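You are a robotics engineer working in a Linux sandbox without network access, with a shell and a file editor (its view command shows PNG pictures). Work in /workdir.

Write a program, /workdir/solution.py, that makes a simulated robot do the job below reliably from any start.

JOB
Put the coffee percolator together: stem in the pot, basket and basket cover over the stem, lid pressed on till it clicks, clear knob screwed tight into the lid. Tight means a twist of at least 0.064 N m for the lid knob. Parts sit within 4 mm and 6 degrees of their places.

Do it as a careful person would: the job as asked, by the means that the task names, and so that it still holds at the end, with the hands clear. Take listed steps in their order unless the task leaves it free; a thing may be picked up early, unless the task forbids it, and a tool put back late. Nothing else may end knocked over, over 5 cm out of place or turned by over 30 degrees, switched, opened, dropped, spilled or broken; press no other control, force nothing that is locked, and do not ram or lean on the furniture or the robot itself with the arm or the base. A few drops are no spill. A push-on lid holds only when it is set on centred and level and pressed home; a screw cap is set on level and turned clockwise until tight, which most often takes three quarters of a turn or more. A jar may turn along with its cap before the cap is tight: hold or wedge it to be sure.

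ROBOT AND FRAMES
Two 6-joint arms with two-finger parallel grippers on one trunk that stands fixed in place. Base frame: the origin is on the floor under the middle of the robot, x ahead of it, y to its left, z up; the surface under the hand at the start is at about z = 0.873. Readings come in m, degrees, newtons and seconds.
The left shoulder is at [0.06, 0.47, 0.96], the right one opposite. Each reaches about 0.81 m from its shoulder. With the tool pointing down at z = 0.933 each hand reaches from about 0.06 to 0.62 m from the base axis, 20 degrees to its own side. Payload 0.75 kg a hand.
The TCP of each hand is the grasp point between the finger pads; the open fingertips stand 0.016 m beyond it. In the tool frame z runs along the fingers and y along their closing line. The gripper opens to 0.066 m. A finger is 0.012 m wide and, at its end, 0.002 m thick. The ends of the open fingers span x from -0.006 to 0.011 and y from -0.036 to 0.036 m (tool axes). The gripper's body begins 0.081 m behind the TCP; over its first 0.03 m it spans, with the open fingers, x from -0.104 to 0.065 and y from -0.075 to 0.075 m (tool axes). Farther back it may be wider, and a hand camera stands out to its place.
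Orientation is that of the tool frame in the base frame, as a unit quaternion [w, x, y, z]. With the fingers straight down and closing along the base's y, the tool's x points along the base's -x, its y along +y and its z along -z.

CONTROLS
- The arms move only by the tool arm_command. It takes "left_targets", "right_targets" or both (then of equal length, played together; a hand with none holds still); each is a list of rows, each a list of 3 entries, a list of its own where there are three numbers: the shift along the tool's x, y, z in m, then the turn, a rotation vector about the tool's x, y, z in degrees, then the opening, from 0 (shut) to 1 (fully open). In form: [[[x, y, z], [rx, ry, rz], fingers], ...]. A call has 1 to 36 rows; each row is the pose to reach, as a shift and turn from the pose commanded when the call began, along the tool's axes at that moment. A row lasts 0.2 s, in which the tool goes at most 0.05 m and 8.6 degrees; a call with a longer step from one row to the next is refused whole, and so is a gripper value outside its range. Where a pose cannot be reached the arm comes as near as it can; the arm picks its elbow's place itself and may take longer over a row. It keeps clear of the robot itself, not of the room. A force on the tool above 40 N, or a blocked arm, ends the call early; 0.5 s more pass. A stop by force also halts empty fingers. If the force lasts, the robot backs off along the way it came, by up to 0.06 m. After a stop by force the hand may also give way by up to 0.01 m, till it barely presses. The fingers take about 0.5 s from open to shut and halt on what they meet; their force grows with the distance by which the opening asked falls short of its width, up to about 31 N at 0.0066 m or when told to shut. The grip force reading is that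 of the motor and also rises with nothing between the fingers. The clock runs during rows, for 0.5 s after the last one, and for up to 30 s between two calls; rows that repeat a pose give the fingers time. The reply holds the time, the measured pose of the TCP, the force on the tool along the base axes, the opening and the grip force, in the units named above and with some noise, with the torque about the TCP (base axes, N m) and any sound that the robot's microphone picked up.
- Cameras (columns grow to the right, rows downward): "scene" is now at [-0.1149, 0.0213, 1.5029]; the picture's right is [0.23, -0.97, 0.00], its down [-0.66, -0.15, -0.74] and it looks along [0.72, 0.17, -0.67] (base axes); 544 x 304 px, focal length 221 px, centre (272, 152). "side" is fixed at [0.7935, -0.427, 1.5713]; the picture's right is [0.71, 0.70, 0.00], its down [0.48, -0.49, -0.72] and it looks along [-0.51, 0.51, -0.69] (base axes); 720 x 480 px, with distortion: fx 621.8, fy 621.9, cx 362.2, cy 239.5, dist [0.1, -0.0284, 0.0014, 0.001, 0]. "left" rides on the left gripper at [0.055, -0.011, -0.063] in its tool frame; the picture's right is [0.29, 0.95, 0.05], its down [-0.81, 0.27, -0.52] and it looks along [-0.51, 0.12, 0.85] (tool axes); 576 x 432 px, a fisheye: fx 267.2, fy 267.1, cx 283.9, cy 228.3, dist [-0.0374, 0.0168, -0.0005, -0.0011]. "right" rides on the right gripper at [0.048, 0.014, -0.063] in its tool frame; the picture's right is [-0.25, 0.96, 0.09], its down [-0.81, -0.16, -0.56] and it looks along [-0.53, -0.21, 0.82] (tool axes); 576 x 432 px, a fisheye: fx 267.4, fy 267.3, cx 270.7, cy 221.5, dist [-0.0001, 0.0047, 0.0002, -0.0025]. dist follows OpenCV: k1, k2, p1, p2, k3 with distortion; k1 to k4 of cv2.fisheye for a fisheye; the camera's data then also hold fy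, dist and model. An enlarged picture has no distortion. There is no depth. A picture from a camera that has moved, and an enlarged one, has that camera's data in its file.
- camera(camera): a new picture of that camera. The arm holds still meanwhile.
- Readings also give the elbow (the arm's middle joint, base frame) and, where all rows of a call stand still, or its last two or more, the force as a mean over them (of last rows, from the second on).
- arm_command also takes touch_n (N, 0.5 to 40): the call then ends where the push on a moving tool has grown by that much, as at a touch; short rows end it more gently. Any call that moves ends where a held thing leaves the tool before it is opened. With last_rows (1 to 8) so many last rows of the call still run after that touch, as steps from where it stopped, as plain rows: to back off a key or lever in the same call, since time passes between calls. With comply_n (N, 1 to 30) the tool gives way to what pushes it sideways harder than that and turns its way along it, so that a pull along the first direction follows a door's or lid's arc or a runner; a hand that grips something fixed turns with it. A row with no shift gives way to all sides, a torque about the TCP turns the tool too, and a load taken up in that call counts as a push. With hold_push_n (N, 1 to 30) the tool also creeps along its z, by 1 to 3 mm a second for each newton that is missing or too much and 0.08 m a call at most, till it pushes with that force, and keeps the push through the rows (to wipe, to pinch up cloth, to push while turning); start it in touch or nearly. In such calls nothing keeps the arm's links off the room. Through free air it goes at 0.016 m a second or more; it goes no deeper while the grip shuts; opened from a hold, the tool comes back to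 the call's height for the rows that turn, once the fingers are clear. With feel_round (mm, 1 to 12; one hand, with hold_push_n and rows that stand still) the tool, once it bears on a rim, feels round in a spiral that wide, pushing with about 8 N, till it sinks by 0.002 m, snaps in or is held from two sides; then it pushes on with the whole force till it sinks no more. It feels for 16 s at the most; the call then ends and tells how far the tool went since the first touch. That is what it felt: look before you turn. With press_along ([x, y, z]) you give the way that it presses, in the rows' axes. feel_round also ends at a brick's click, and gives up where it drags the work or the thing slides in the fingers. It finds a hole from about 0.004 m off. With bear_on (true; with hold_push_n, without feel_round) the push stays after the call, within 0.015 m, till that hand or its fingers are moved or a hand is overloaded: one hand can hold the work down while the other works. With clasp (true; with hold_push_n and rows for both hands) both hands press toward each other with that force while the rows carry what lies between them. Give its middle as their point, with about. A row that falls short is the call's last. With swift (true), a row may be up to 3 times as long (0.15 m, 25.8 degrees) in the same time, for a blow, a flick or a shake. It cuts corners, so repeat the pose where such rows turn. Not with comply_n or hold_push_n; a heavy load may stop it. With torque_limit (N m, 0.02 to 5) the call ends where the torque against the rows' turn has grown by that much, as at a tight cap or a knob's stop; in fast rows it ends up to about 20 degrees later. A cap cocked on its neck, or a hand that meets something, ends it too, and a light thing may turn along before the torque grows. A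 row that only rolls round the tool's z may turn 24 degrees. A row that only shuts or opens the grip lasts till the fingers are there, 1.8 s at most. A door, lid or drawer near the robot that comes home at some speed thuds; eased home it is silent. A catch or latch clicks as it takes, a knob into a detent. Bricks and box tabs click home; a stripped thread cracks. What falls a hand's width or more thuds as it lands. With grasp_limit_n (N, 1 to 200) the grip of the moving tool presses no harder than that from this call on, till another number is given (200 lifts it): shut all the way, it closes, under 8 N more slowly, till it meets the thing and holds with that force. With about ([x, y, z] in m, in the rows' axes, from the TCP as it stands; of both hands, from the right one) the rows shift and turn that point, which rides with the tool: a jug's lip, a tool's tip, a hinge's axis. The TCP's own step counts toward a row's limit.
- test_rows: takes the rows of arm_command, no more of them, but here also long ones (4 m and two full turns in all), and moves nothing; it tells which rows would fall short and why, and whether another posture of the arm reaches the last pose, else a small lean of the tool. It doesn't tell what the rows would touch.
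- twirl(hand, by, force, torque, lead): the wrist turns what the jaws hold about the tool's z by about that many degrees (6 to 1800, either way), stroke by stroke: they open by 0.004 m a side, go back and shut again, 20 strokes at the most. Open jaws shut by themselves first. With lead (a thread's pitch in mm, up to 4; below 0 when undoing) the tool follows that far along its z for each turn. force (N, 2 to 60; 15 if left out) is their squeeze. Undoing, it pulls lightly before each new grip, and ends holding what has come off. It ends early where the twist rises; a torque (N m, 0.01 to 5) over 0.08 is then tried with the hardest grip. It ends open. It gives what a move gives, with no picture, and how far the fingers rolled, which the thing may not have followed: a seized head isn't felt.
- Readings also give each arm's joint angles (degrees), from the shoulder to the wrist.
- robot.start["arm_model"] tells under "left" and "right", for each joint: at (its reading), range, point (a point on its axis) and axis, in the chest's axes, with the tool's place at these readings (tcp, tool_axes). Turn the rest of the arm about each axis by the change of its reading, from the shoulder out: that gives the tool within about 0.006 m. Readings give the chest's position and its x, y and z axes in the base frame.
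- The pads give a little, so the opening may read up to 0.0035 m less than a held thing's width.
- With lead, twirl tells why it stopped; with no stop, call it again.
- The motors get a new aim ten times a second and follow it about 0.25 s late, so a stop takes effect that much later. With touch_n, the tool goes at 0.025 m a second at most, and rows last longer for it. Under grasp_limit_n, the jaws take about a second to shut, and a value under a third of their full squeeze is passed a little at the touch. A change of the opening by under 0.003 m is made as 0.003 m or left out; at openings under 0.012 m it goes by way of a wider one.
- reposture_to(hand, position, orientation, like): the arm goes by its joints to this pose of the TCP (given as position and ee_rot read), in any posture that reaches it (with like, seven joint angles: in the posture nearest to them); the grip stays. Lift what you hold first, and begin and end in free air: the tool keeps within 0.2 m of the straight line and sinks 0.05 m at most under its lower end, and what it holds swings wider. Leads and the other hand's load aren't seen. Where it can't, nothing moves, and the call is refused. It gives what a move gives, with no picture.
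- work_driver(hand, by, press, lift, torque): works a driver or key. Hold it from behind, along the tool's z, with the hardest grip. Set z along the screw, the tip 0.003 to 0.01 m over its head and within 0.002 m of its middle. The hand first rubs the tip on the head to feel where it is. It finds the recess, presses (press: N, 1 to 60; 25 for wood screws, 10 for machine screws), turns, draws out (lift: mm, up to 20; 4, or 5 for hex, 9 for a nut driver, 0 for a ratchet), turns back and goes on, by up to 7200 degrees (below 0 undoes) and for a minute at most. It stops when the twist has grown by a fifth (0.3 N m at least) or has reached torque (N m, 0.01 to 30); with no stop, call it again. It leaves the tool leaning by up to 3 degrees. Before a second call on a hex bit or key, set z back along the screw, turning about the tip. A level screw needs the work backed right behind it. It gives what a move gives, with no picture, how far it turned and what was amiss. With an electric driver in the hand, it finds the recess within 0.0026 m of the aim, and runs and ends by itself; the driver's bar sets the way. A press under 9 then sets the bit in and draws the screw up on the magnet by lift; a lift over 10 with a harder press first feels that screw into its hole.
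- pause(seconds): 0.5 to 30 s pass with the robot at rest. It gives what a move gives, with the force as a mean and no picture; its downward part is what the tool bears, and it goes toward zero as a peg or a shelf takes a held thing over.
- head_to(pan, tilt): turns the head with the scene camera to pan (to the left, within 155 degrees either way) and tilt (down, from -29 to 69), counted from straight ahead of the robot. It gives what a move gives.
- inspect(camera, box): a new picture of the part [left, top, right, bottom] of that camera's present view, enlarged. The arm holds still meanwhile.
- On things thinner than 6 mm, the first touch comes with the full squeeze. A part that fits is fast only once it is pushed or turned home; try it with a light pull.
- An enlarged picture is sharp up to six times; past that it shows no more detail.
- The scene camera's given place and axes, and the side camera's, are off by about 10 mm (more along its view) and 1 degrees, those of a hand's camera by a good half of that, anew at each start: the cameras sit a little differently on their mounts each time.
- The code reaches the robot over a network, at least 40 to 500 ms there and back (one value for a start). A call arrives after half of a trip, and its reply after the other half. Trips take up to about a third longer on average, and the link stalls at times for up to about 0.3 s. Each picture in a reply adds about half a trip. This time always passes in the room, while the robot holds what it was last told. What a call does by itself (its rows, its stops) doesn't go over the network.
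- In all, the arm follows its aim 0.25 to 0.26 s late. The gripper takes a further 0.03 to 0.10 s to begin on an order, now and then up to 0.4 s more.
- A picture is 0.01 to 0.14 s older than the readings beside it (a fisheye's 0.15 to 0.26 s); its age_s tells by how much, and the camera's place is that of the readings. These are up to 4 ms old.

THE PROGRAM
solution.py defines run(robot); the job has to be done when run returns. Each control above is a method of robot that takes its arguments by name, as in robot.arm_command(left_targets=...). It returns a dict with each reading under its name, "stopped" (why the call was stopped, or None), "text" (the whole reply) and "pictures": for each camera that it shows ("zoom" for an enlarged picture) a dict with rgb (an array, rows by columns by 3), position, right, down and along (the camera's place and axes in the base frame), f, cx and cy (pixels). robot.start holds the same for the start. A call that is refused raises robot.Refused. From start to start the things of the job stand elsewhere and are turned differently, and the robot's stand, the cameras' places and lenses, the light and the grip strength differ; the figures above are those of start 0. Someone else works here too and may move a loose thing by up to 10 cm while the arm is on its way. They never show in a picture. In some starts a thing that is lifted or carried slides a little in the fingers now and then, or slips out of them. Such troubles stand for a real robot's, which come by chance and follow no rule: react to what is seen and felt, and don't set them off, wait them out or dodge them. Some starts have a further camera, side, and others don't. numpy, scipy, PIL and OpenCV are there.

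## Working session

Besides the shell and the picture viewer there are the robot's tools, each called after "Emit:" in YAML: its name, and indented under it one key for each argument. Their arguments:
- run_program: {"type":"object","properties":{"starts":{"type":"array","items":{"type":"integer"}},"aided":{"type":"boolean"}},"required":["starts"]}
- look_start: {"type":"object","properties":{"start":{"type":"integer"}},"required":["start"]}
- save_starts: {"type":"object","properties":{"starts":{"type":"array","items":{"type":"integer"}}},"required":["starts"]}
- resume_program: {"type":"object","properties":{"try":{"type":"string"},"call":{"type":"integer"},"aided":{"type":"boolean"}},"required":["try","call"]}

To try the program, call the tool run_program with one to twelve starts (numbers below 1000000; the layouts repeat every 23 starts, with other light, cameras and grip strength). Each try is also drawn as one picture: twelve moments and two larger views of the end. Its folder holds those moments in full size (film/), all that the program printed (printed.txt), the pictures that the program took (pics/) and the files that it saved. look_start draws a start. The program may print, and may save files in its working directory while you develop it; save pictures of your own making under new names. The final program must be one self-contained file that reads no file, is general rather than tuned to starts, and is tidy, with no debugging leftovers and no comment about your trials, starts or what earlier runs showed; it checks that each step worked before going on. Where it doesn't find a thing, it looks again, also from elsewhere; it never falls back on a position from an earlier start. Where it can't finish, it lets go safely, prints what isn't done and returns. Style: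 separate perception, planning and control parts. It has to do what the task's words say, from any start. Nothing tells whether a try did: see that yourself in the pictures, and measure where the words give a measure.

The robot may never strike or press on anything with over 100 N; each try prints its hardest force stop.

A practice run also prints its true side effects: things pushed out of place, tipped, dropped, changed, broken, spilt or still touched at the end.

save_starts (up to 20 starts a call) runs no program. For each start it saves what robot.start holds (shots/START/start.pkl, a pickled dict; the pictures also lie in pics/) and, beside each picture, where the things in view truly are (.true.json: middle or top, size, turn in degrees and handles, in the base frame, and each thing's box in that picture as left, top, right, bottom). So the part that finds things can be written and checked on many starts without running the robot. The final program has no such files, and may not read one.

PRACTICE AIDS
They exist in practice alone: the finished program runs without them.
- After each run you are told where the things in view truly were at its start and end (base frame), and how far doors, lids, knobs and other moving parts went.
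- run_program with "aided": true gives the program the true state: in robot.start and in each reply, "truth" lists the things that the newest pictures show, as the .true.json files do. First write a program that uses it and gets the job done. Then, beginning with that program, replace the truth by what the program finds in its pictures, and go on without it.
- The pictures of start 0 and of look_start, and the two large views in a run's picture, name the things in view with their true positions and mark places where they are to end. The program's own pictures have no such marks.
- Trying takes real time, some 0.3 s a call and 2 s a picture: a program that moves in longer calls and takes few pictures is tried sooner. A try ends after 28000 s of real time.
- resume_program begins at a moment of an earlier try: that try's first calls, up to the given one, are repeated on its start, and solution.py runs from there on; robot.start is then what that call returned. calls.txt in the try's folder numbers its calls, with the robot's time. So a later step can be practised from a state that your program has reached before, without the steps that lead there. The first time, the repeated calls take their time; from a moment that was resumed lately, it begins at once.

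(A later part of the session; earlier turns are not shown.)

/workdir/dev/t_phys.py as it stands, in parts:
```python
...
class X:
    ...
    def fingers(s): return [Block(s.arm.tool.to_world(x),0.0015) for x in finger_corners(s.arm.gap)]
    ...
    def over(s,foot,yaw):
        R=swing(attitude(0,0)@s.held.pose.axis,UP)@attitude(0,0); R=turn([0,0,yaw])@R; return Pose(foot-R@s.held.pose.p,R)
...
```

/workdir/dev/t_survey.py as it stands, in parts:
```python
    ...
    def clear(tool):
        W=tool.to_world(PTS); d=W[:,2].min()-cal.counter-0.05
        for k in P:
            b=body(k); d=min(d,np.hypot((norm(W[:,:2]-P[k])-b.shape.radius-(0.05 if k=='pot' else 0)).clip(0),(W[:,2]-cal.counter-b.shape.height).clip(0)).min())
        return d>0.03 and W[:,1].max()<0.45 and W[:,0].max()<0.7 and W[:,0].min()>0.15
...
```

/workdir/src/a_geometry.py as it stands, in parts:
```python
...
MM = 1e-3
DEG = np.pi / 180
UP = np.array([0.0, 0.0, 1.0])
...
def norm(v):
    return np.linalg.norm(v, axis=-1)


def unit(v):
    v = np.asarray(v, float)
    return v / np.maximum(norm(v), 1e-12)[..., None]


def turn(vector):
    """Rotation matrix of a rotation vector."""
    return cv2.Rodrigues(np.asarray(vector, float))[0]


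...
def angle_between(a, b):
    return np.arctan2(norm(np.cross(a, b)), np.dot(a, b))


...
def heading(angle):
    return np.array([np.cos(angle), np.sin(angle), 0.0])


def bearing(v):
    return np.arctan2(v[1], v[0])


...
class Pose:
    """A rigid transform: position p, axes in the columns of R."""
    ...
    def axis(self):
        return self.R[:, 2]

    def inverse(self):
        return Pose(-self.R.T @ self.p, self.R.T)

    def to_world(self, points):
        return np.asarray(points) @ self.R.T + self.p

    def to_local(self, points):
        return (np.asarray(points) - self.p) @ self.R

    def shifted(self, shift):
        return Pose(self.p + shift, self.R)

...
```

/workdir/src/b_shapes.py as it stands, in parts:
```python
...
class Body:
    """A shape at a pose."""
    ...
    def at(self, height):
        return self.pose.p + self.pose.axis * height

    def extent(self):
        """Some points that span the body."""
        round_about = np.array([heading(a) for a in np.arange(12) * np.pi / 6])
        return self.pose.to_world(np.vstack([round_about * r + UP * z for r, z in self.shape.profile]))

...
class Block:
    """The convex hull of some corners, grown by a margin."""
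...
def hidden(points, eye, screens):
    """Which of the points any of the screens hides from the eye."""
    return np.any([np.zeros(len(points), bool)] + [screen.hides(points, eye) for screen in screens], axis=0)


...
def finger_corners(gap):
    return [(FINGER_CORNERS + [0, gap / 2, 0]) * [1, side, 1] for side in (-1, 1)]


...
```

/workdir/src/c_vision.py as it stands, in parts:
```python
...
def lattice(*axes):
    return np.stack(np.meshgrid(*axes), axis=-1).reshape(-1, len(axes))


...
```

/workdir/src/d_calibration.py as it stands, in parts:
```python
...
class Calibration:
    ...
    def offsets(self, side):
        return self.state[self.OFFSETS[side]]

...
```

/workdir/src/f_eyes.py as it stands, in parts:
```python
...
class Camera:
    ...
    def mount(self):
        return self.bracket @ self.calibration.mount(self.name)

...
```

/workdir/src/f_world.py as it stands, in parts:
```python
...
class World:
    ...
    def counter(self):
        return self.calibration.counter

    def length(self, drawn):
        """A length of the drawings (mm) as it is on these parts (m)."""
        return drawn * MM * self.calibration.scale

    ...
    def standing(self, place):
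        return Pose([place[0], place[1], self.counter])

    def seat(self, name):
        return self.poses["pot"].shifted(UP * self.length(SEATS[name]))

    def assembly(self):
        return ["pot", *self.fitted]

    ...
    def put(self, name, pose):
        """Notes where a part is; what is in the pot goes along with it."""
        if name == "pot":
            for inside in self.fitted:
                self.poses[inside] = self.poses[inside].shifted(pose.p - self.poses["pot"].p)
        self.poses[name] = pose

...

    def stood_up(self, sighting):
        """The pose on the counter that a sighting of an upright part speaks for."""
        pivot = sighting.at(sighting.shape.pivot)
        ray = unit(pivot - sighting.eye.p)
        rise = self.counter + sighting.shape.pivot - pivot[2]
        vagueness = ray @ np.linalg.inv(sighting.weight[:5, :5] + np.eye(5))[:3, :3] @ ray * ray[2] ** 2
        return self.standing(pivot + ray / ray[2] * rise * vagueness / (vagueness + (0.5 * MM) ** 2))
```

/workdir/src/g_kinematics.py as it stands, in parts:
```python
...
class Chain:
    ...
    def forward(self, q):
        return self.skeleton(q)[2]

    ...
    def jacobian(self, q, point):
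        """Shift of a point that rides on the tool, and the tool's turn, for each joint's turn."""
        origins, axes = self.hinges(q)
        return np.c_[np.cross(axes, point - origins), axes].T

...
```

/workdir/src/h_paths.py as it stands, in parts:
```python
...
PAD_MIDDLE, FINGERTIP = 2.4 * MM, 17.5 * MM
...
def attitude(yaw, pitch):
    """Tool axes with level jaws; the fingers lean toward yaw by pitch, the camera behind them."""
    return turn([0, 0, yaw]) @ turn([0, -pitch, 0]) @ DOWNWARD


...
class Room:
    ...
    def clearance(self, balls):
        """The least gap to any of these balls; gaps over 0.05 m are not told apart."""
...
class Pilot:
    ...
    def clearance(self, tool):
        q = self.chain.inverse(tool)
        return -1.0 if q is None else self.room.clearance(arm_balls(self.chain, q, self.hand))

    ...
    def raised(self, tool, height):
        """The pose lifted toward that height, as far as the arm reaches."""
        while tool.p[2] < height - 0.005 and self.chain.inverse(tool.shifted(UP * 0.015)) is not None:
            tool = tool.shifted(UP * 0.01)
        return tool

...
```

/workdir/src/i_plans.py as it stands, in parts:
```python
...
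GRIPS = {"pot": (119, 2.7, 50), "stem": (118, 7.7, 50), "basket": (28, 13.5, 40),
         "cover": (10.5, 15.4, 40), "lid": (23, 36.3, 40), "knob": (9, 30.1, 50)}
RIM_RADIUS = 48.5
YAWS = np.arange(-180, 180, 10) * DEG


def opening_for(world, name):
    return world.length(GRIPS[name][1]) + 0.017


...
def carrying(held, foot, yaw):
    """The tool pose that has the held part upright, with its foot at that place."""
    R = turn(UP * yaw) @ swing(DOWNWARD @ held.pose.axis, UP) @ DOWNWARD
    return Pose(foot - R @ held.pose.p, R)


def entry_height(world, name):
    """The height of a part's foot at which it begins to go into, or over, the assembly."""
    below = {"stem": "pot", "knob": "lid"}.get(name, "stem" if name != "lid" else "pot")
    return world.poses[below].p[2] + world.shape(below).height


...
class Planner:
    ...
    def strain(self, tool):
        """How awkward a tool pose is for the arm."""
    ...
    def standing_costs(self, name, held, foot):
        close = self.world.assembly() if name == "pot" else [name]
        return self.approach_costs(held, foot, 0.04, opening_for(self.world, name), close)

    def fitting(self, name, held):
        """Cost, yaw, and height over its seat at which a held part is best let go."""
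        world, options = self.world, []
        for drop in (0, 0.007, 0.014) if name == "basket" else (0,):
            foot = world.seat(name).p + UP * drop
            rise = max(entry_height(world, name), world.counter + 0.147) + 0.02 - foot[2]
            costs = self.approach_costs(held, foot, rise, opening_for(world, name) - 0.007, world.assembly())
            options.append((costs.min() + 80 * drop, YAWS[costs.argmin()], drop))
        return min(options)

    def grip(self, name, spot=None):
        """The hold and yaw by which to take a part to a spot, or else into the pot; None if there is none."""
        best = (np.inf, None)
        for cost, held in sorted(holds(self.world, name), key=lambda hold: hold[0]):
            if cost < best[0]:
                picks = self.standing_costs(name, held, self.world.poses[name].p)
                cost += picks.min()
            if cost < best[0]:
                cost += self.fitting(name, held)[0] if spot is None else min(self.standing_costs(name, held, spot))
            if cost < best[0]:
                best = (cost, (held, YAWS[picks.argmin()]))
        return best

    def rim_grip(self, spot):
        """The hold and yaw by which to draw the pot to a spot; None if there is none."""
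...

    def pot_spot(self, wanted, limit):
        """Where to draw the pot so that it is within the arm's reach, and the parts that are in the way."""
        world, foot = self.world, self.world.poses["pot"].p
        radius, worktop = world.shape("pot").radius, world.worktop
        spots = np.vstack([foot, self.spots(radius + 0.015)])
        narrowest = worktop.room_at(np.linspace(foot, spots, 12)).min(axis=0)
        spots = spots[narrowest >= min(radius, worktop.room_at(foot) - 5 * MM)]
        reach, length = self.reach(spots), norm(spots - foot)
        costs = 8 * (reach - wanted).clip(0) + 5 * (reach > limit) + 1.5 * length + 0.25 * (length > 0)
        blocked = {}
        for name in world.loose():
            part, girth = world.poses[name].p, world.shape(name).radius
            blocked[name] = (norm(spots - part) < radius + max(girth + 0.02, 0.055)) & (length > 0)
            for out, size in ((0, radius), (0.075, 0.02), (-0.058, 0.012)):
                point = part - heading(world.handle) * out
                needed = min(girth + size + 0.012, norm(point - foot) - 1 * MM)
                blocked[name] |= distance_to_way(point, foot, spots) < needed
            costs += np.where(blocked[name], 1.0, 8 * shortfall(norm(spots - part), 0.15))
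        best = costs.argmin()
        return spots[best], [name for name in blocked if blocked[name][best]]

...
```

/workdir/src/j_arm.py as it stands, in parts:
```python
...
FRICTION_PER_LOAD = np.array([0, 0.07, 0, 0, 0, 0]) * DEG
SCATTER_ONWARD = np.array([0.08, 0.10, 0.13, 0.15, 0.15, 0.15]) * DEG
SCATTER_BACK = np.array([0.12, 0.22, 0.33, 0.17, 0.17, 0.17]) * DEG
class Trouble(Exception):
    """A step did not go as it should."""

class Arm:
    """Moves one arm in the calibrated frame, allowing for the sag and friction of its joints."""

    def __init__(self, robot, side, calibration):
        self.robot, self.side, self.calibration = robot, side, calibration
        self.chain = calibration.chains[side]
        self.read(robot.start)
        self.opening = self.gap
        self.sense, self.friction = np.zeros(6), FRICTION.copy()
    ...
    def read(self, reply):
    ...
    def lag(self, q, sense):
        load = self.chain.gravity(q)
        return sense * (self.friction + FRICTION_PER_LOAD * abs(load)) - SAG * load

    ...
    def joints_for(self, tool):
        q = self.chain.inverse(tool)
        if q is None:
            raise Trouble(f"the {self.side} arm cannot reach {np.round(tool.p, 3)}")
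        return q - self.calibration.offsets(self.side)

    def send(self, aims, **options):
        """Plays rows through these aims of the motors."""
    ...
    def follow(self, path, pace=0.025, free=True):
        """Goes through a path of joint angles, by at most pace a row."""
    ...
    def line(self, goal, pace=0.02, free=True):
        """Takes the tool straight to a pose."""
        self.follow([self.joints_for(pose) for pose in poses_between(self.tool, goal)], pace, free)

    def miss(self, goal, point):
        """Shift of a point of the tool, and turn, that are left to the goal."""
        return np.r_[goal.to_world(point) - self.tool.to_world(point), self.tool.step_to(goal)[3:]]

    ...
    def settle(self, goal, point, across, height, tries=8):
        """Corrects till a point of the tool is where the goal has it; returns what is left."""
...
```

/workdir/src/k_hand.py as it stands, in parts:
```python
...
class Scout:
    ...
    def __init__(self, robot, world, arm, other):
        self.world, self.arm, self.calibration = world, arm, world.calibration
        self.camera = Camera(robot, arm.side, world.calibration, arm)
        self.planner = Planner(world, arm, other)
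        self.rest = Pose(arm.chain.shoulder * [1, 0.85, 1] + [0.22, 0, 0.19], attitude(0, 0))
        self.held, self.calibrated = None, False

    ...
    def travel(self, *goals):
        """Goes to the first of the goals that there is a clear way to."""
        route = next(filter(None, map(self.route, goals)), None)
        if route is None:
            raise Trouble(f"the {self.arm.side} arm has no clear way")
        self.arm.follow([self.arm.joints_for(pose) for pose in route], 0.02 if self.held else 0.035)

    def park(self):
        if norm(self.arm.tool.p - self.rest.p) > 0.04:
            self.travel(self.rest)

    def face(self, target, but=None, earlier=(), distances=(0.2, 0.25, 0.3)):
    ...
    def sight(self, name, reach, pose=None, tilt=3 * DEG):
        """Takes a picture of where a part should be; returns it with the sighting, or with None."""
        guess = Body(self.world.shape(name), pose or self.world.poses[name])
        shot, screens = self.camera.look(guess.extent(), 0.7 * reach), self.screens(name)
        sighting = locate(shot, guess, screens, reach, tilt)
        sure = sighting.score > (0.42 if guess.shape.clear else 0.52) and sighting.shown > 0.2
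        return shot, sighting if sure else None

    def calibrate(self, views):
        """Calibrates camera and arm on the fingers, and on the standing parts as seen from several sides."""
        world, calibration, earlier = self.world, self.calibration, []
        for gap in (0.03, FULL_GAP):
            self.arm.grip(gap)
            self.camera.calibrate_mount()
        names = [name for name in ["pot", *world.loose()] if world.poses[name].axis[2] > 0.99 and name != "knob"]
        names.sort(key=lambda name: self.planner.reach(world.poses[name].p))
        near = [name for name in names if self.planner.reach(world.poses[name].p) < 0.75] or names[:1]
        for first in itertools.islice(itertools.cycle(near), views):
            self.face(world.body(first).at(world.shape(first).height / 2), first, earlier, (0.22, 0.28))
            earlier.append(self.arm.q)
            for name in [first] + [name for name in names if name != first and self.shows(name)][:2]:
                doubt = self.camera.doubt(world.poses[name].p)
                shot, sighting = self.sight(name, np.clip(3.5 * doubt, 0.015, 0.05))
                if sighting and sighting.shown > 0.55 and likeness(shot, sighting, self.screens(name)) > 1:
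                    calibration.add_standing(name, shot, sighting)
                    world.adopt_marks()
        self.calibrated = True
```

Emit:
run_program:
  starts: [2,3,20,5]
  aided: true

```text
start 2: the program ran to its end; ended at 87 s after 36 calls; force stops 0; side effects: none; picture: runs/024_start2/film.png
truly, at the start (base frame, m): percolator pot middle [0.553, 0.04, 0.932], turned -3.0 degrees; percolator stem middle [0.405, -0.035, 0.936], turned 153.0 degrees; percolator basket middle [0.446, -0.172, 0.885], turned -169.0 degrees; basket cover middle [0.54, 0.166, 0.872], turned 134.0 degrees; percolator lid middle [0.389, 0.167, 0.879], turned -94.0 degrees; lid knob middle [0.435, 0.05, 0.876], turned 48.0 degrees; wooden spoon middle [0.366, 0.115, 0.709], turned -96.0 degrees; tea bag middle [0.579, -0.207, 0.865]; tea bag middle [0.567, -0.271, 0.865]; utensil drawer middle [0.437, -0.013, 0.732], slid to 0.0278 (shut 0.0, open 0.36)
truly, at the end (base frame, m): percolator pot middle [0.553, 0.04, 0.932], turned -3.0 degrees; percolator stem middle [0.405, -0.035, 0.936], turned 153.0 degrees; percolator basket middle [0.446, -0.172, 0.885], turned -169.0 degrees; basket cover middle [0.54, 0.166, 0.872], turned 134.0 degrees; percolator lid middle [0.389, 0.167, 0.879], turned -94.0 degrees; lid knob middle [0.435, 0.05, 0.876], turned 48.0 degrees; dial middle [0.667, 0.175, 0.909], turned to 0.0 degrees (shut 0.0, open 355.0); kitchen timer middle [0.667, 0.175, 0.879], turned -99.0 degrees; wooden spoon middle [0.366, 0.115, 0.709], turned -96.0 degrees; pepper shaker middle [0.758, 0.197, 0.905], turned -98.0 degrees; utensil drawer middle [0.437, -0.013, 0.732], slid to 0.0278 (shut 0.0, open 0.36); dish brush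 middle [0.748, 0.258, 0.881], turned -4.0 degrees; enamel mug middle [0.563, -0.356, 0.899], turned 128.0 degrees; salt shaker middle [0.817, 0.158, 0.909], turned -144.0 degrees; tea bag middle [0.567, -0.271, 0.865]; enamel mug middle [0.598, -0.53, 0.899], turned -155.0 degrees
truly, parts that move: utensil drawer slides from 0 (shut) to 360 (open) mm: 27.8 at the start, 27.8 to 27.8 on the way, 27.8 at the end; dial turns from 0 (shut) to 355 (open) degrees: 0 at the start, 0 to 0 on the way, 0 at the end

start 3: the program ran to its end; ended at 75 s after 35 calls; force stops 0; side effects: none; picture: runs/024_start3/film.png
truly, at the start (base frame, m): percolator pot middle [0.577, -0.025, 0.932], turned -55.0 degrees; percolator stem middle [0.398, 0.201, 0.936], turned -91.0 degrees; percolator basket middle [0.434, -0.217, 0.886], turned 180.0 degrees; basket cover middle [0.416, 0.07, 0.873], turned 126.0 degrees; percolator lid middle [0.52, 0.132, 0.88], turned -54.0 degrees; lid knob middle [0.408, -0.025, 0.878], turned 103.0 degrees; tea bag middle [0.602, -0.261, 0.866]; tea bag middle [0.593, -0.325, 0.866]; tea strainer middle [0.352, -0.245, 0.725], turned -86.0 degrees; utensil drawer middle [0.429, -0.069, 0.734], slid to 0.0525 (shut 0.0, open 0.36); wooden spoon middle [0.353, 0.057, 0.71], turned -94.0 degrees; enamel mug middle [0.576, -0.415, 0.903], turned 127.0 degrees
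truly, at the end (base frame, m): percolator pot middle [0.577, -0.025, 0.932], turned -55.0 degrees; percolator stem middle [0.398, 0.201, 0.936], turned -91.0 degrees; percolator basket middle [0.434, -0.217, 0.886], turned 180.0 degrees; basket cover middle [0.416, 0.07, 0.873], turned 126.0 degrees; percolator lid middle [0.52, 0.132, 0.88], turned -54.0 degrees; lid knob middle [0.408, -0.025, 0.878], turned 103.0 degrees; wooden spoon middle [0.353, 0.057, 0.71], turned -94.0 degrees; utensil drawer middle [0.429, -0.069, 0.734], slid to 0.0525 (shut 0.0, open 0.36); dial middle [0.678, 0.137, 0.911], turned to 0.0 degrees (shut 0.0, open 355.0); kitchen timer middle [0.678, 0.137, 0.881], turned -46.0 degrees; enamel mug middle [0.576, -0.415, 0.903], turned 127.0 degrees; tea bag middle [0.602, -0.261, 0.866]; tea strainer middle [0.352, -0.245, 0.725], turned -86.0 degrees; tea bag middle [0.593, -0.325, 0.866]; salt shaker middle [0.772, 0.057, 0.909], turned -78.0 degrees; pepper shaker middle [0.767, 0.15, 0.906], turned -96.0 degrees
truly, parts that move: utensil drawer slides from 0 (shut) to 360 (open) mm: 52.5 at the start, 52.5 to 52.5 on the way, 52.5 at the end; dial turns from 0 (shut) to 355 (open) degrees: 0 at the start, 0 to 0 on the way, 0 at the end

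start 20: the program ran to its end; ended at 86 s after 34 calls; force stops 0; side effects: none; picture: runs/024_start20/film.png
truly, at the start (base frame, m): percolator pot middle [0.556, -0.002, 0.936], turned -83.0 degrees; percolator stem middle [0.441, 0.132, 0.94], turned -109.0 degrees; percolator basket middle [0.543, 0.203, 0.892], turned -17.0 degrees; basket cover middle [0.41, 0.027, 0.88], turned -5.0 degrees; percolator lid middle [0.44, -0.221, 0.886], turned 36.0 degrees; lid knob middle [0.466, -0.134, 0.884], turned 41.0 degrees
truly, at the end (base frame, m): percolator pot middle [0.556, -0.002, 0.936], turned -83.0 degrees; percolator stem middle [0.441, 0.132, 0.94], turned -109.0 degrees; percolator basket middle [0.543, 0.203, 0.892], turned -17.0 degrees; basket cover middle [0.41, 0.027, 0.88], turned -5.0 degrees; percolator lid middle [0.44, -0.221, 0.886], turned 36.0 degrees; lid knob middle [0.466, -0.134, 0.884], turned 41.0 degrees; dial middle [0.737, 0.084, 0.918], turned to 0.0 degrees (shut 0.0, open 355.0); kitchen timer middle [0.737, 0.084, 0.888], turned -139.0 degrees; dish brush middle [0.786, 0.196, 0.889], turned -8.0 degrees; pepper shaker middle [0.817, 0.134, 0.914], turned -98.0 degrees; salt shaker middle [0.879, 0.11, 0.915], turned -67.0 degrees; enamel mug middle [0.589, -0.459, 0.909], turned 149.0 degrees; tea bag middle [0.625, -0.334, 0.874]
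truly, parts that move: dial turns from 0 (shut) to 355 (open) degrees: 0 at the start, 0 to 0 on the way, 0 at the end; utensil drawer slides from 0 (shut) to 360 (open) mm: 0 at the start, 0 to 0 on the way, 0 at the end

start 5: the program ran to its end; ended at 90 s after 33 calls; force stops 0; side effects: none; picture: runs/024_start5/film.png
truly, at the start (base frame, m): percolator pot middle [0.528, 0.037, 0.933], turned -106.0 degrees; percolator stem middle [0.436, 0.288, 0.937], turned -75.0 degrees; percolator basket middle [0.52, 0.209, 0.889], turned -7.0 degrees; basket cover middle [0.413, 0.187, 0.877], turned -100.0 degrees; percolator lid middle [0.46, -0.127, 0.883], turned -49.0 degrees; lid knob middle [0.69, 0.124, 0.881], turned 13.0 degrees; tea strainer middle [0.364, -0.144, 0.731], turned -87.0 degrees; wooden spoon middle [0.369, 0.157, 0.714], turned -95.0 degrees; tea bag middle [0.616, -0.164, 0.871]; tea bag middle [0.606, -0.228, 0.871]; utensil drawer middle [0.444, 0.03, 0.738], slid to 0.0545 (shut 0.0, open 0.36); dial middle [0.692, 0.234, 0.915], turned to 0.0 degrees (shut 0.0, open 355.0)
truly, at the end (base frame, m): percolator pot middle [0.499, 0.077, 0.933], turned -106.0 degrees; percolator stem middle [0.436, 0.288, 0.937], turned -75.0 degrees; percolator basket middle [0.52, 0.209, 0.889], turned -7.0 degrees; basket cover middle [0.413, 0.187, 0.877], turned -100.0 degrees; percolator lid middle [0.46, -0.127, 0.883], turned -49.0 degrees; lid knob middle [0.69, 0.124, 0.881], turned 13.0 degrees; dial middle [0.692, 0.234, 0.915], turned to 0.0 degrees (shut 0.0, open 355.0); kitchen timer middle [0.692, 0.234, 0.885], turned -59.0 degrees; wooden spoon middle [0.369, 0.157, 0.714], turned -95.0 degrees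; utensil drawer middle [0.444, 0.03, 0.738], slid to 0.0545 (shut 0.0, open 0.36); enamel mug middle [0.573, -0.333, 0.905], turned 177.0 degrees; pepper shaker middle [0.787, 0.244, 0.911], turned -97.0 degrees; dish brush middle [0.754, 0.305, 0.888], turned -7.0 degrees; enamel mug middle [0.604, -0.519, 0.905], turned -95.0 degrees; cereal bowl middle [0.784, 0.04, 0.904], turned -99.0 degrees
truly, parts that move: utensil drawer slides from 0 (shut) to 360 (open) mm: 54.5 at the start, 54.5 to 54.5 on the way, 54.5 at the end; dial turns from 0 (shut) to 355 (open) degrees: 0 at the start, 0 to 0 on the way, 0 at the end
```

```bash
cd /workdir && grep -h RESULT runs/024*/log.txt; cat runs/024_start5/log.txt
```

```text
[35 82s] RESULT  pot [-2.5  5.7] stem [-1.3  5.1] basket [-0.7  5.6] cover [-3.7  5.4] lid [-2.9  4.2] knob [-2.8  5.2] z 1.2 doubt 5.9 18
[33 79s] RESULT  pot [-7.5  2.1] stem [-8.6  0.5] basket [-8.6  1.1] cover [-7.8  0.9] lid [-5.6  0.8] knob [-10.9   2.6] z -1.0 doubt 6.0 17
[34 69s] RESULT  pot [ 4.5 12.8] stem [0.  9.6] basket [ 8.2 10.2] cover [3.1 9.1] lid [ 1.1 11.1] knob [4.2 9.2] z 0.3 doubt 6.3 20
[32 85s] RESULT  pot [ 32.8 -35.2] stem [0.5 4.6] basket [1.  5.9] cover [1.6 4.2] lid [3.9 4.5] knob NONE z 2.8 doubt 5.8 14
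[0 0s] SURVEY 
[8 6s]   v0 find pot scene rests 1 lk 1.23 [561.5  47.2 845.7] 1.00
[8 6s]   v0 find stem scene rests 1 lk 1.23 [457.3 293.7 846.8] 1.00
[8 6s]   v0 find lid scene rests 1 lk 1.31 [ 483.9 -134.6  849.2] 1.00
[8 6s]   v0 find basket scene rests 1 lk 1.25 [546.6 214.1 846. ] 1.00
[8 6s]   v0 find cover scene rests 1 lk 1.45 [437.4 190.5 843.6] 1.00
[8 6s] CHART 
[8 6s]   v1 find knob scene rests 1 None
[8 6s] CALIBRATE left 6
[10 21s]   fingers 0.95
[12 23s]   fingers 0.97
[12 23s] FACE left [440.3 290.2 934.8] stem
[14 27s]   v2 stem sc 0.82 sh 1.00 lk 1.36 r50 d [ -5.6 -12.3   1. ] tilt [0.4 2.5]
[15 27s]   v3 basket sc 0.90 sh 0.91 lk 1.56 r36 d [-0.6  0.4  0.3] tilt [-0.1  0.1]
[15 27s] FACE left [415.  191.6 873.9] cover
[17 35s]   v4 cover sc 0.78 sh 1.00 lk 1.39 r22 d [-0.5  2.1 -0.2] tilt [ 0.5 -0. ]
[17 35s] FACE left [522.2 217.  888.9] basket
[19 38s]   v5 basket sc 0.87 sh 1.00 lk 1.51 r21 d [-1.3 -0.4  0.6] tilt [-0.1 -0. ]
[20 38s]   v6 cover sc 0.79 sh 0.82 lk 1.39 r16 d [ 1.1  0.3 -0.1] tilt [ 0.1 -0.2]
[20 38s] FACE left [535.3  54.5 933.4] pot
[23 49s]   v7 pot sc 0.21 sh 0.82 lk 0.32 r22 d [-20.1  32.8  23.2] tilt [ 1.8 -5.7]
[24 49s]   v8 stem sc 0.55 sh 0.64 lk 1.02 r15 d [ 0.1 -0.6  0.3] tilt [0.  0.1]
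[25 49s]   v9 cover sc 0.79 sh 0.80 lk 1.43 r15 d [ 0.4 -0.3  0.6] tilt [0.1 0.1]
[25 49s] FACE left [ 464.  -122.5  884. ] lid
[29 72s]   v10 lid sc 0.83 sh 1.00 lk 1.47 r24 d [ 1.3  0.9 -0.9] tilt [-0.2 -0.3]
[29 72s] FACE left [436.4 292.8 938.6] stem
[32 85s]   v11 stem sc 0.66 sh 1.00 lk 1.12 r15 d [0.5 0.6 0.2] tilt [-0.3  0. ]
[32 85s] CHART 
[32 85s]   v12 find knob scene rests 1 None
[32 85s] RESULT  pot [ 32.8 -35.2] stem [0.5 4.6] basket [1.  5.9] cover [1.6 4.2] lid [3.9 4.5] knob NONE z 2.8 doubt 5.8 14
```

```bash
cd /workdir && python3 - <<'E'
s=open('src/f_world.py').read()
s=s[:s.index("    def stood_up(")]+'''    def in_pot(self, name):
        """Whether a part is in or on the pot, fitted or not."""
        body = self.body(name)
        return norm((body.at(body.shape.height / 2) - self.poses["pot"].p)[:2]) < self.shape("pot").radius


def point_at_height(sighting, mark, height):
    """The point at mark on a sighted part's axis, its depth weighed against the height it should have."""
    point = sighting.at(mark)
    ray = unit(point - sighting.eye.p)
    vagueness = ray @ np.linalg.inv(sighting.weight[:5, :5] + np.eye(5))[:3, :3] @ ray
    vagueness += (norm(point - sighting.eye.p) * 0.25 * MM / sighting.shape.radius) ** 2
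    return point + ray * ray[2] * (height - point[2]) * vagueness / (vagueness * ray[2] ** 2 + (1 * MM) ** 2)


def stood_up(sighting, level):
    """The upright pose, at about that level, that a sighting speaks for."""
    mark = sighting.shape.pivot if sighting.shape.height < 0.14 * sighting.shape.scale else 0.1
    return Pose(point_at_height(sighting, mark, level + mark) - UP * mark)
'''
open('src/f_world.py','w').write(s)
s=open('src/i_plans.py').read()
s=s.replace('''        close = self.world.assembly() if name == "pot" else [name]
''','''        in_pot = norm((foot - self.world.poses["pot"].p)[:2]) < 0.05
        close = [name] + self.world.assembly() * bool(in_pot)
''')
s=s.replace("picks = self.standing_costs(name, held, self.world.poses[name].p)","picks = self.standing_costs(name, held, grip_foot(self.world, name))")
s=s.replace('''def entry_height(''','''def grip_foot(world, name):
    """Where the foot of a part would be if it stood upright under the place where it is gripped."""
    tips = world.length(GRIPS[name][0])
    return world.body(name).at(tips) - UP * tips


def entry_height(''')
s=s.replace('''    below = {"stem": "pot", "knob": "lid"}.get(name, "stem" if name != "lid" else "pot")
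    return world.poses[below].p[2] + world.shape(below).height''','''    return world.poses[MATES[name]].p[2] + world.shape(MATES[name]).height''')
s=s.replace('RIM_RADIUS = 48.5\n','RIM_RADIUS = 48.5\n# What each part goes into, or over.\nMATES = {"stem": "pot", "basket": "stem", "cover": "stem", "lid": "pot", "knob": "lid"}\n')
s=s.replace('''    def pot_spot(''','''    def asides(self, mount, held, hover, target):
        """Tool poses beside the hover pose from which the held part does not hide the target."""
        own = [Block(corners, 3 * MM) for corners in finger_corners(self.arm.gap) + [held.extent()]]
        ring = target + 0.012 * np.array([heading(angle) for angle in YAWS[::6]])
        pilot, options = self.pilot(self.arm.gap, held), []
        for angle, offset, rise in lattice(YAWS[::3], [0.03, 0.045, 0.06, 0.075, 0.09], [0.005, 0.03]):
            tool = hover.shifted(heading(angle) * offset + UP * rise)
            eye = tool @ mount
            slant, askance = angle_between(UP, eye.p - target), angle_between(eye.axis, target - eye.p)
            if askance < 38 * DEG and not hidden(tool.to_local(ring), mount.p, own).any():
                options.append((0.3 * self.strain(tool) + slant ** 2 + 4 * askance ** 2 + 3 * (offset + rise), tool))
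        options.sort(key=lambda option: option[0])
        return (tool for cost, tool in options if cost < np.inf and pilot.clearance(tool) > 0.01)

    def pot_spot(''')
open('src/i_plans.py','w').write(s)
s=open('src/j_arm.py').read()
s=s.replace('SCATTER_ONWARD =','COMPLIANCE = np.array([0.29, 0.29, 0.29, 1.15, 1.15, 1.15]) * DEG\nSCATTER_ONWARD =')
s+='''
    def pushing(self, q, point, force):
        """The aim at which the arm, held up at q, pushes straight down on a point with that force."""
        lever = self.chain.jacobian(q + self.calibration.offsets(self.side), point)[2]
        return q + self.lag(q, 0) - COMPLIANCE * lever * force

    def twist(self):
        """The torque about the vertical that the tool feels."""
        return self.reply[self.side + "_wrist_torque"][2]
'''
s=s.replace('''class Arm:''','''class Missing(Trouble):
    """A part is not where it was believed to be."""

    def __init__(self, name):
        super().__init__(f"the {name} is not where it was expected")
        self.name = name


class Arm:''')
open('src/j_arm.py','w').write(s)
s=open('src/k_hand.py').read()
s=s.replace('''    def calibrate(self''','''    def check_place(self, name, reach=0.015):
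        """Looks at a part from here, and returns how far it is from where it was believed to be."""
        believed = self.world.poses[name]
        sighting = self.sight(name, reach)[1]
        if not sighting or angle_between(sighting.pose.axis, believed.axis) > 10 * DEG:
            raise Missing(name)
        pose = stood_up(sighting, self.world.counter) if self.world.stands(believed) else sighting.pose
        self.world.put(name, pose)
        return norm(pose.p - believed.p)

    def calibrate(self''')
s=s.replace('''            self.travel(self.rest)
''','''            turned = [Pose(self.rest.p, turn(UP * angle) @ self.arm.tool.R) for angle in (0, 0.7, -0.7, 1.5, -1.5)]
            self.travel(*(turned if self.held else [self.rest]))
''')
s=s.replace('''if world.poses[name].axis[2] > 0.99 and name''','''if world.stands(world.poses[name]) and name''')
open('src/k_hand.py','w').write(s)
s=open('src/f_world.py').read()
s=s.replace('''    def seat(self''','''    def stands(self, pose):
        """Whether a part at this pose stands upright on the counter."""
        return pose.axis[2] > np.cos(6 * DEG) and abs(pose.p[2] - self.counter) < 0.02

    def seat(self''')
open('src/f_world.py','w').write(s)
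E
cat > src/l_skills.py <<'E'
# ---------------------------------------------------------------------------
# Control: taking, setting down and fitting the parts
# ---------------------------------------------------------------------------

TIPS = np.array([0, 0, FINGERTIP])


class Hand(Scout):
    """A scout that also handles the parts."""

    def take(self, name, hold, yaw):
        """Comes down on a part and grips it."""
        arm, world = self.arm, self.world
        above = UP * (world.shape(name).height - world.length(GRIPS[name][0]) + 0.012)
        arm.opening = opening_for(world, name)
        self.travel(carrying(hold, grip_foot(world, name), yaw).shifted(above + UP * 0.012))
        for _ in range(3):
            moved = self.check_place(name)
            goal = carrying(hold, grip_foot(world, name), yaw)
            arm.line(goal.shifted(above), 0.008)
            if moved < 5 * MM:
                break
        arm.settle(goal.shifted(above), TIPS, 2 * MM, 4 * MM, 3)
        arm.line(goal, 0.008)
        if norm(arm.miss(goal, TIPS)[:3]) > 6 * MM or norm(arm.settle(goal, TIPS, 1 * MM, 1.2 * MM, 4)) > 3.5 * MM:
            raise Trouble(f"the fingers do not get round the {name}")
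        self.shut_on(name)
        self.load, self.held = name, Body(world.shape(name), arm.tool.inverse() @ world.poses[name])

    def shut_on(self, name):
        for _ in range(2):
            self.arm.grip(0)
        if not self.feels(name):
            raise Trouble(f"the fingers have not got hold of the {name}")

    def feels(self, name):
        width = self.world.length(GRIPS[name][1])
        return max(width - 5 * MM, 1 * MM) < self.arm.gap < width + 3 * MM

    def held_pose(self):
        return self.arm.tool @ self.held.pose

    def pick(self, name, hold, yaw):
        """Takes a part and lifts it clear."""
        world = self.world
        self.take(name, hold, yaw)
        rise = hover_height(world, name) - world.poses[name].p[2] if world.in_pot(name) else 0.025
        del world.poses[name]
        self.arm.line(self.arm.tool.shifted(UP * rise), 0.01)
        self.check_hold()

    def check_hold(self):
        """Looks at how the part lies in the fingers."""
        if not self.feels(self.load):
            raise Trouble(f"the {self.load} has slipped")
        sighting = (self.sight(self.load, 0.008, self.held_pose(), 5 * DEG)[1]
                    or self.sight(self.load, 0.016, self.held_pose(), 10 * DEG)[1])
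        if sighting:
            self.held.pose = self.arm.tool.inverse() @ sighting.pose

    def let_go(self, rise=0.04):
        """Opens the fingers and draws them up off the part."""
        arm, name, pose = self.arm, self.load, self.held_pose()
        self.world.put(name, self.world.standing(pose.p) if self.world.stands(pose) else pose)
        self.load = self.held = None
        arm.grip(opening_for(self.world, name) - 0.007)
        self.lift(rise)

    def lift(self, rise):
        self.arm.line(self.planner.pilot(self.arm.gap).raised(self.arm.tool, self.arm.tool.p[2] + rise), 0.01)

    def set_down(self, spot):
        """Stands the held part on the counter."""
        arm, name = self.arm, self.load
        costs = self.planner.standing_costs(name, self.held, spot)
        if costs.min() == np.inf:
            raise Trouble(f"there is no way to set the {name} down")
        yaw = YAWS[costs.argmin()]
        self.travel(carrying(self.held, spot + UP * 0.025, yaw))
        self.check_hold()
        arm.line(carrying(self.held, spot - UP * 2 * MM, yaw), 0.006, free=False)
        self.let_go()
        self.check_place(name)

    def draw_pot(self, spot):
        """Takes the pot by its rim, and draws it over the counter with most of its weight borne."""
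        grip = self.planner.rim_grip(spot)
        if not grip:
            raise Trouble("there is no way to take the pot")
        self.take("pot", *grip)
        arm, start = self.arm, self.arm.tool
        shift = (spot - self.world.poses["pot"].p) * [1, 1, 0]
        for step, pace in ((UP * 0.01, 0.004), (UP * 0.01 + shift, 0.01), (shift, 0.004)):
            arm.line(start.shifted(step), pace, free=False)
        self.let_go()
        self.check_place("pot", 0.02)

    def aim_for(self, name, yaw):
        """Looks past the held part at what it goes into or over; returns the middle of that one's top."""
        world, mate = self.world, MATES[name]
        for _ in range(3):
            top = world.body(mate).at(world.shape(mate).height)
            hover = carrying(self.held, np.r_[top[:2], hover_height(world, name)], yaw)
            self.travel(*itertools.islice(self.planner.asides(self.camera.mount, self.held, hover, top), 4))
            if self.check_place("pot") < 8 * MM:
                break
        height = world.shape(mate).height
        top = world.body(mate).at(height)
        sighting = mate != "pot" and self.sight(mate, 5 * MM, tilt=1 * DEG)[1]
        return point_at_height(sighting, height, top[2]) if sighting else top

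    def set_in(self, name):
        """Brings the held part down to its seat; the fingers stay shut."""
        arm, world = self.arm, self.world
        cost, yaw, drop = self.planner.fitting(name, self.held)
        if cost == np.inf:
            raise Trouble(f"the {name} cannot be brought to the pot as it is held")
        top = self.aim_for(name, yaw)
        hover = np.r_[top[:2], hover_height(world, name)]
        depth = top[2] - world.seat(name).p[2] - drop
        for aside in [0 * UP] + [1.5 * MM * heading(angle) for angle in YAWS[::9]]:
            arm.line(carrying(self.held, hover + aside, yaw), 0.01)
            self.check_hold()
            if self.lower(carrying(self.held, top + aside, yaw), depth):
                return
        arm.line(carrying(self.held, hover, yaw), 0.01)
        raise Trouble(f"the {name} does not go down to its seat")

    def lower(self, entry, depth):
        """Lowers the held part by depth from the pose at which it enters; tells whether it went in."""
        arm, foot = self.arm, self.held.pose.p
        if self.load == "stem":
            entry, depth = entry.shifted(-UP * (depth - 0.008)), 0.008
        for height, across in ((9 * MM, 1.0 * MM), (3.5 * MM, 0.6 * MM)):
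            arm.line(entry.shifted(UP * height), 0.012 if self.load == "stem" else 0.004)
            arm.settle(entry.shifted(UP * height), foot, across, 2 * MM, 6)
        for sunk in sorted({min(depth + 2 * MM, 0.011), depth + 2 * MM}):
            goal = entry.shifted(-UP * sunk)
            arm.line(goal, 0.004 if sunk < 0.012 else 0.008, free=False)
            if -arm.miss(goal, foot)[2] > 6.5 * MM:
                return False
        return True

    def press_home(self):
        """Pushes the held lid down, ever harder, till it clicks; tells whether it did."""
        arm, q, point = self.arm, self.arm.q, self.held_pose().p
        clicked = False
        for force in (6, 12, 16, 19, 22, 25, 28):
            arm.send([arm.pushing(q, point, force)] * 4)
            if clicked := bool(arm.reply.get("heard")):
                break
        q = arm.q
        arm.send([arm.pushing(q, point, share * force) for share in (0.7, 0.4, 0.2, 0, 0)])
        arm.resync_after_push()
        return clicked

    def seated(self, name):
        """Looks at a part that has been set in, notes where it is, and tells whether it sits right."""
        world = self.world
        self.check_place("pot")
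        seat, shape = world.seat(name), world.shape(name)
        sighting = self.sight(name, 0.008, seat)[1]
        if not sighting:
            raise Missing(name)
        off = point_at_height(sighting, shape.height, seat.p[2] + shape.height) - UP * shape.height - seat.p
        high = sighting.at(shape.pivot)[2] - seat.p[2] - shape.pivot
        right = (norm(off[:2]) < 4 * MM and angle_between(sighting.pose.axis, UP) < 5 * DEG
                 and (abs(high) < 3.5 * MM or name in ("stem", "knob")))
        world.put(name, seat.shifted(off * [1, 1, 0]) if right else sighting.pose)
        return right

    def turn_knob(self):
        """One clockwise stroke of the wrist on the knob, pushing down; tells whether it came tight."""
        arm, world = self.arm, self.world
        roll = np.eye(6)[5] * arm.chain.mirror
        arm.opening = opening_for(world, "knob")

        def over_lid(rise):
            top = world.body("lid").at(world.shape("lid").height)
            q = arm.chain.inverse(Pose(top + UP * (FINGERTIP + rise), attitude(bearing(top - arm.chain.shoulder), 0)))
            if q is None:
                raise Trouble("the knob is out of reach")
            return arm.chain.forward(np.r_[q[:5], -165 * DEG * arm.chain.mirror])

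        if norm(arm.tool.p - over_lid(0.005).p) > 0.01:
            self.travel(over_lid(0.035), over_lid(0.028))
        else:
            arm.follow([arm.joints_for(over_lid(0.007))])
        sighting = self.sight("lid", 0.008)[1]
        if not sighting:
            raise Missing("pot")
        world.put("pot", world.poses["pot"].shifted(stood_up(sighting, world.poses["lid"].p[2]).p - world.poses["lid"].p))
        arm.line(over_lid(0.005), 0.008)
        arm.settle(over_lid(0.005), TIPS, 0.7 * MM, 1.5 * MM, 5)
        self.shut_on("knob")
        q, point = arm.q, arm.tool.to_world(TIPS)
        aim, twists, tight = arm.pushing(q, point, 8), [], False
        arm.send([aim] * 3)
        for angle in np.arange(20, 330, 20) * DEG:
            arm.send([aim + roll * (angle - back) for back in (10 * DEG, 0, 0)])
            twists.append(arm.twist())
            if tight := len(twists) > 1 and min(twists[-2:]) > 0.19:
                break
        arm.send([arm.pushing(arm.q, point, 0)] * 2)
        arm.resync_after_push()
        arm.grip(opening_for(world, "knob"))
        self.twists = twists
        return tight
E
python3 - <<'E'
s=open('/workdir/src/i_plans.py').read()
s=s.replace('''def entry_height(world, name):
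    """The height of a part's foot at which it begins to go into, or over, the assembly."""
    return world.poses[MATES[name]].p[2] + world.shape(MATES[name]).height''','''def hover_height(world):
    """The height at which a part's foot is well clear of the assembly."""
    return max(world.poses[name].p[2] + world.shape(name).height for name in world.assembly()) + 0.016''')
s=s.replace("rise = max(entry_height(world, name), world.counter + 0.147) + 0.02 - foot[2]","rise = hover_height(world) + 0.005 - foot[2]")
open('/workdir/src/i_plans.py','w').write(s)
s=open('/workdir/src/l_skills.py').read().replace("hover_height(world, name)","hover_height(world)").replace("arm.resync_after_push()","arm.unsure[:] = True")
open('/workdir/src/l_skills.py','w').write(s)
s=open('/workdir/src/k_hand.py').read().replace("self.held, self.calibrated = None, False","self.load, self.held, self.calibrated = None, None, False")
open('/workdir/src/k_hand.py','w').write(s)
E
cat runs/021*/log.txt | cut -c1-150 | sed -n '1,4p;28,42p'
```

```text
0 20 lag -0.30 [0.11, 0.11, 0.12] [0.61, -1.89, 9.05] 0.0288 z 23.4 None pot -94.0 lid 120.0 knob ([0.401, 0.215, 1.046], 0, -177.0)
0 40 lag -0.40 [0.16, 0.01, 0.08] [1.39, -1.57, 10.61] 0.0288 z 23.2 None pot -94.0 lid 120.0 knob ([0.401, 0.215, 1.046], 0, 163.0)
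0 60 lag -0.50 [0.07, -0.04, 0.09] [1.56, -2.1, 10.78] 0.0288 z 23.2 None pot -94.0 lid 120.0 knob ([0.401, 0.215, 1.046], 0, 143.0)
0 80 lag -0.50 [0.0, -0.08, 0.09] [-0.44, -0.97, 9.5] 0.0286 z 22.9 None pot -94.0 lid 120.0 knob ([0.401, 0.215, 1.046], 0, 123.0)
1 240 lag -0.50 [-0.18, -0.43, 0.1] [-1.03, 0.14, 4.1] 0.0288 z 21.2 None pot -95.0 lid 119.0 knob ([0.4, 0.216, 1.041], 0, 3.0)
1 260 lag -0.60 [-0.27, -0.43, 0.11] [-0.82, 0.34, 2.78] 0.0288 z 21.1 None pot -95.0 lid 119.0 knob ([0.4, 0.216, 1.041], 0, -17.0)
1 280 lag -0.70 [-0.29, -0.08, 0.2] [-0.46, 0.45, 3.34] 0.029 z 20.6 None pot -97.0 lid 117.0 knob ([0.4, 0.217, 1.041], 0, -38.0)
1 300 lag -0.60 [-0.23, -0.16, 0.26] [-2.42, 1.68, 3.88] 0.029 z 20.5 None pot -109.0 lid 105.0 knob ([0.4, 0.217, 1.041], 0, -58.0)
1 320 lag -0.80 [0.13, -0.09, 0.22] [2.43, -2.07, 9.26] 0.029 z 20.4 None pot -129.0 lid 85.0 knob ([0.4, 0.217, 1.041], 0, -78.0)
2 20 lag -0.90 [-0.1, 0.04, 0.32] [2.0, -2.51, 11.08] 0.0293 z 22.5 None pot -149.0 lid 65.0 knob ([0.399, 0.218, 1.041], 0, -98.0)
2 40 lag -0.70 [-0.16, 0.02, 0.27] [-1.91, 0.46, 6.91] 0.0293 z 22.5 None pot -169.0 lid 45.0 knob ([0.399, 0.218, 1.041], 0, -118.0)
2 60 lag -0.60 [0.13, 0.3, 0.29] [2.05, -2.57, 12.33] 0.0293 z 22.2 None pot 172.0 lid 26.0 knob ([0.399, 0.217, 1.041], 0, -137.0)
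2 80 lag -0.70 [0.11, 0.2, 0.26] [-0.75, -0.72, 8.95] 0.0293 z 22.2 None pot 152.0 lid 6.0 knob ([0.399, 0.217, 1.041], 0, -157.0)
2 100 lag -0.80 [0.15, 0.23, 0.31] [1.96, -2.44, 11.65] 0.0293 z 22.1 None pot 132.0 lid -14.0 knob ([0.399, 0.217, 1.041], 0, -177.0)
2 120 lag -0.80 [0.08, 0.11, 0.28] [0.74, -1.66, 9.26] 0.0293 z 22.2 None pot 112.0 lid -34.0 knob ([0.4, 0.218, 1.041], 0, 163.0)
2 140 lag -0.70 [-0.05, 0.16, 0.31] [2.19, -2.05, 10.65] 0.0293 z 22.2 None pot 92.0 lid -54.0 knob ([0.4, 0.217, 1.041], 0, 143.0)
2 160 lag -0.80 [-0.19, -0.06, 0.33] [1.22, -1.43, 10.03] 0.0293 z 22.2 None pot 73.0 lid -73.0 knob ([0.4, 0.217, 1.041], 0, 124.0)
2 180 lag -0.60 [-0.08, 0.22, 0.25] [1.05, -1.57, 8.61] 0.0293 z 22.2 None pot 53.0 lid -93.0 knob ([0.399, 0.217, 1.041], 0, 104.0)
2 200 lag -0.50 [0.0, 0.29, 0.29] [0.3, -1.57, 8.69] 0.0293 z 22.0 None pot 33.0 lid -113.0 knob ([0.399, 0.217, 1.041], 0, 84.0)
```

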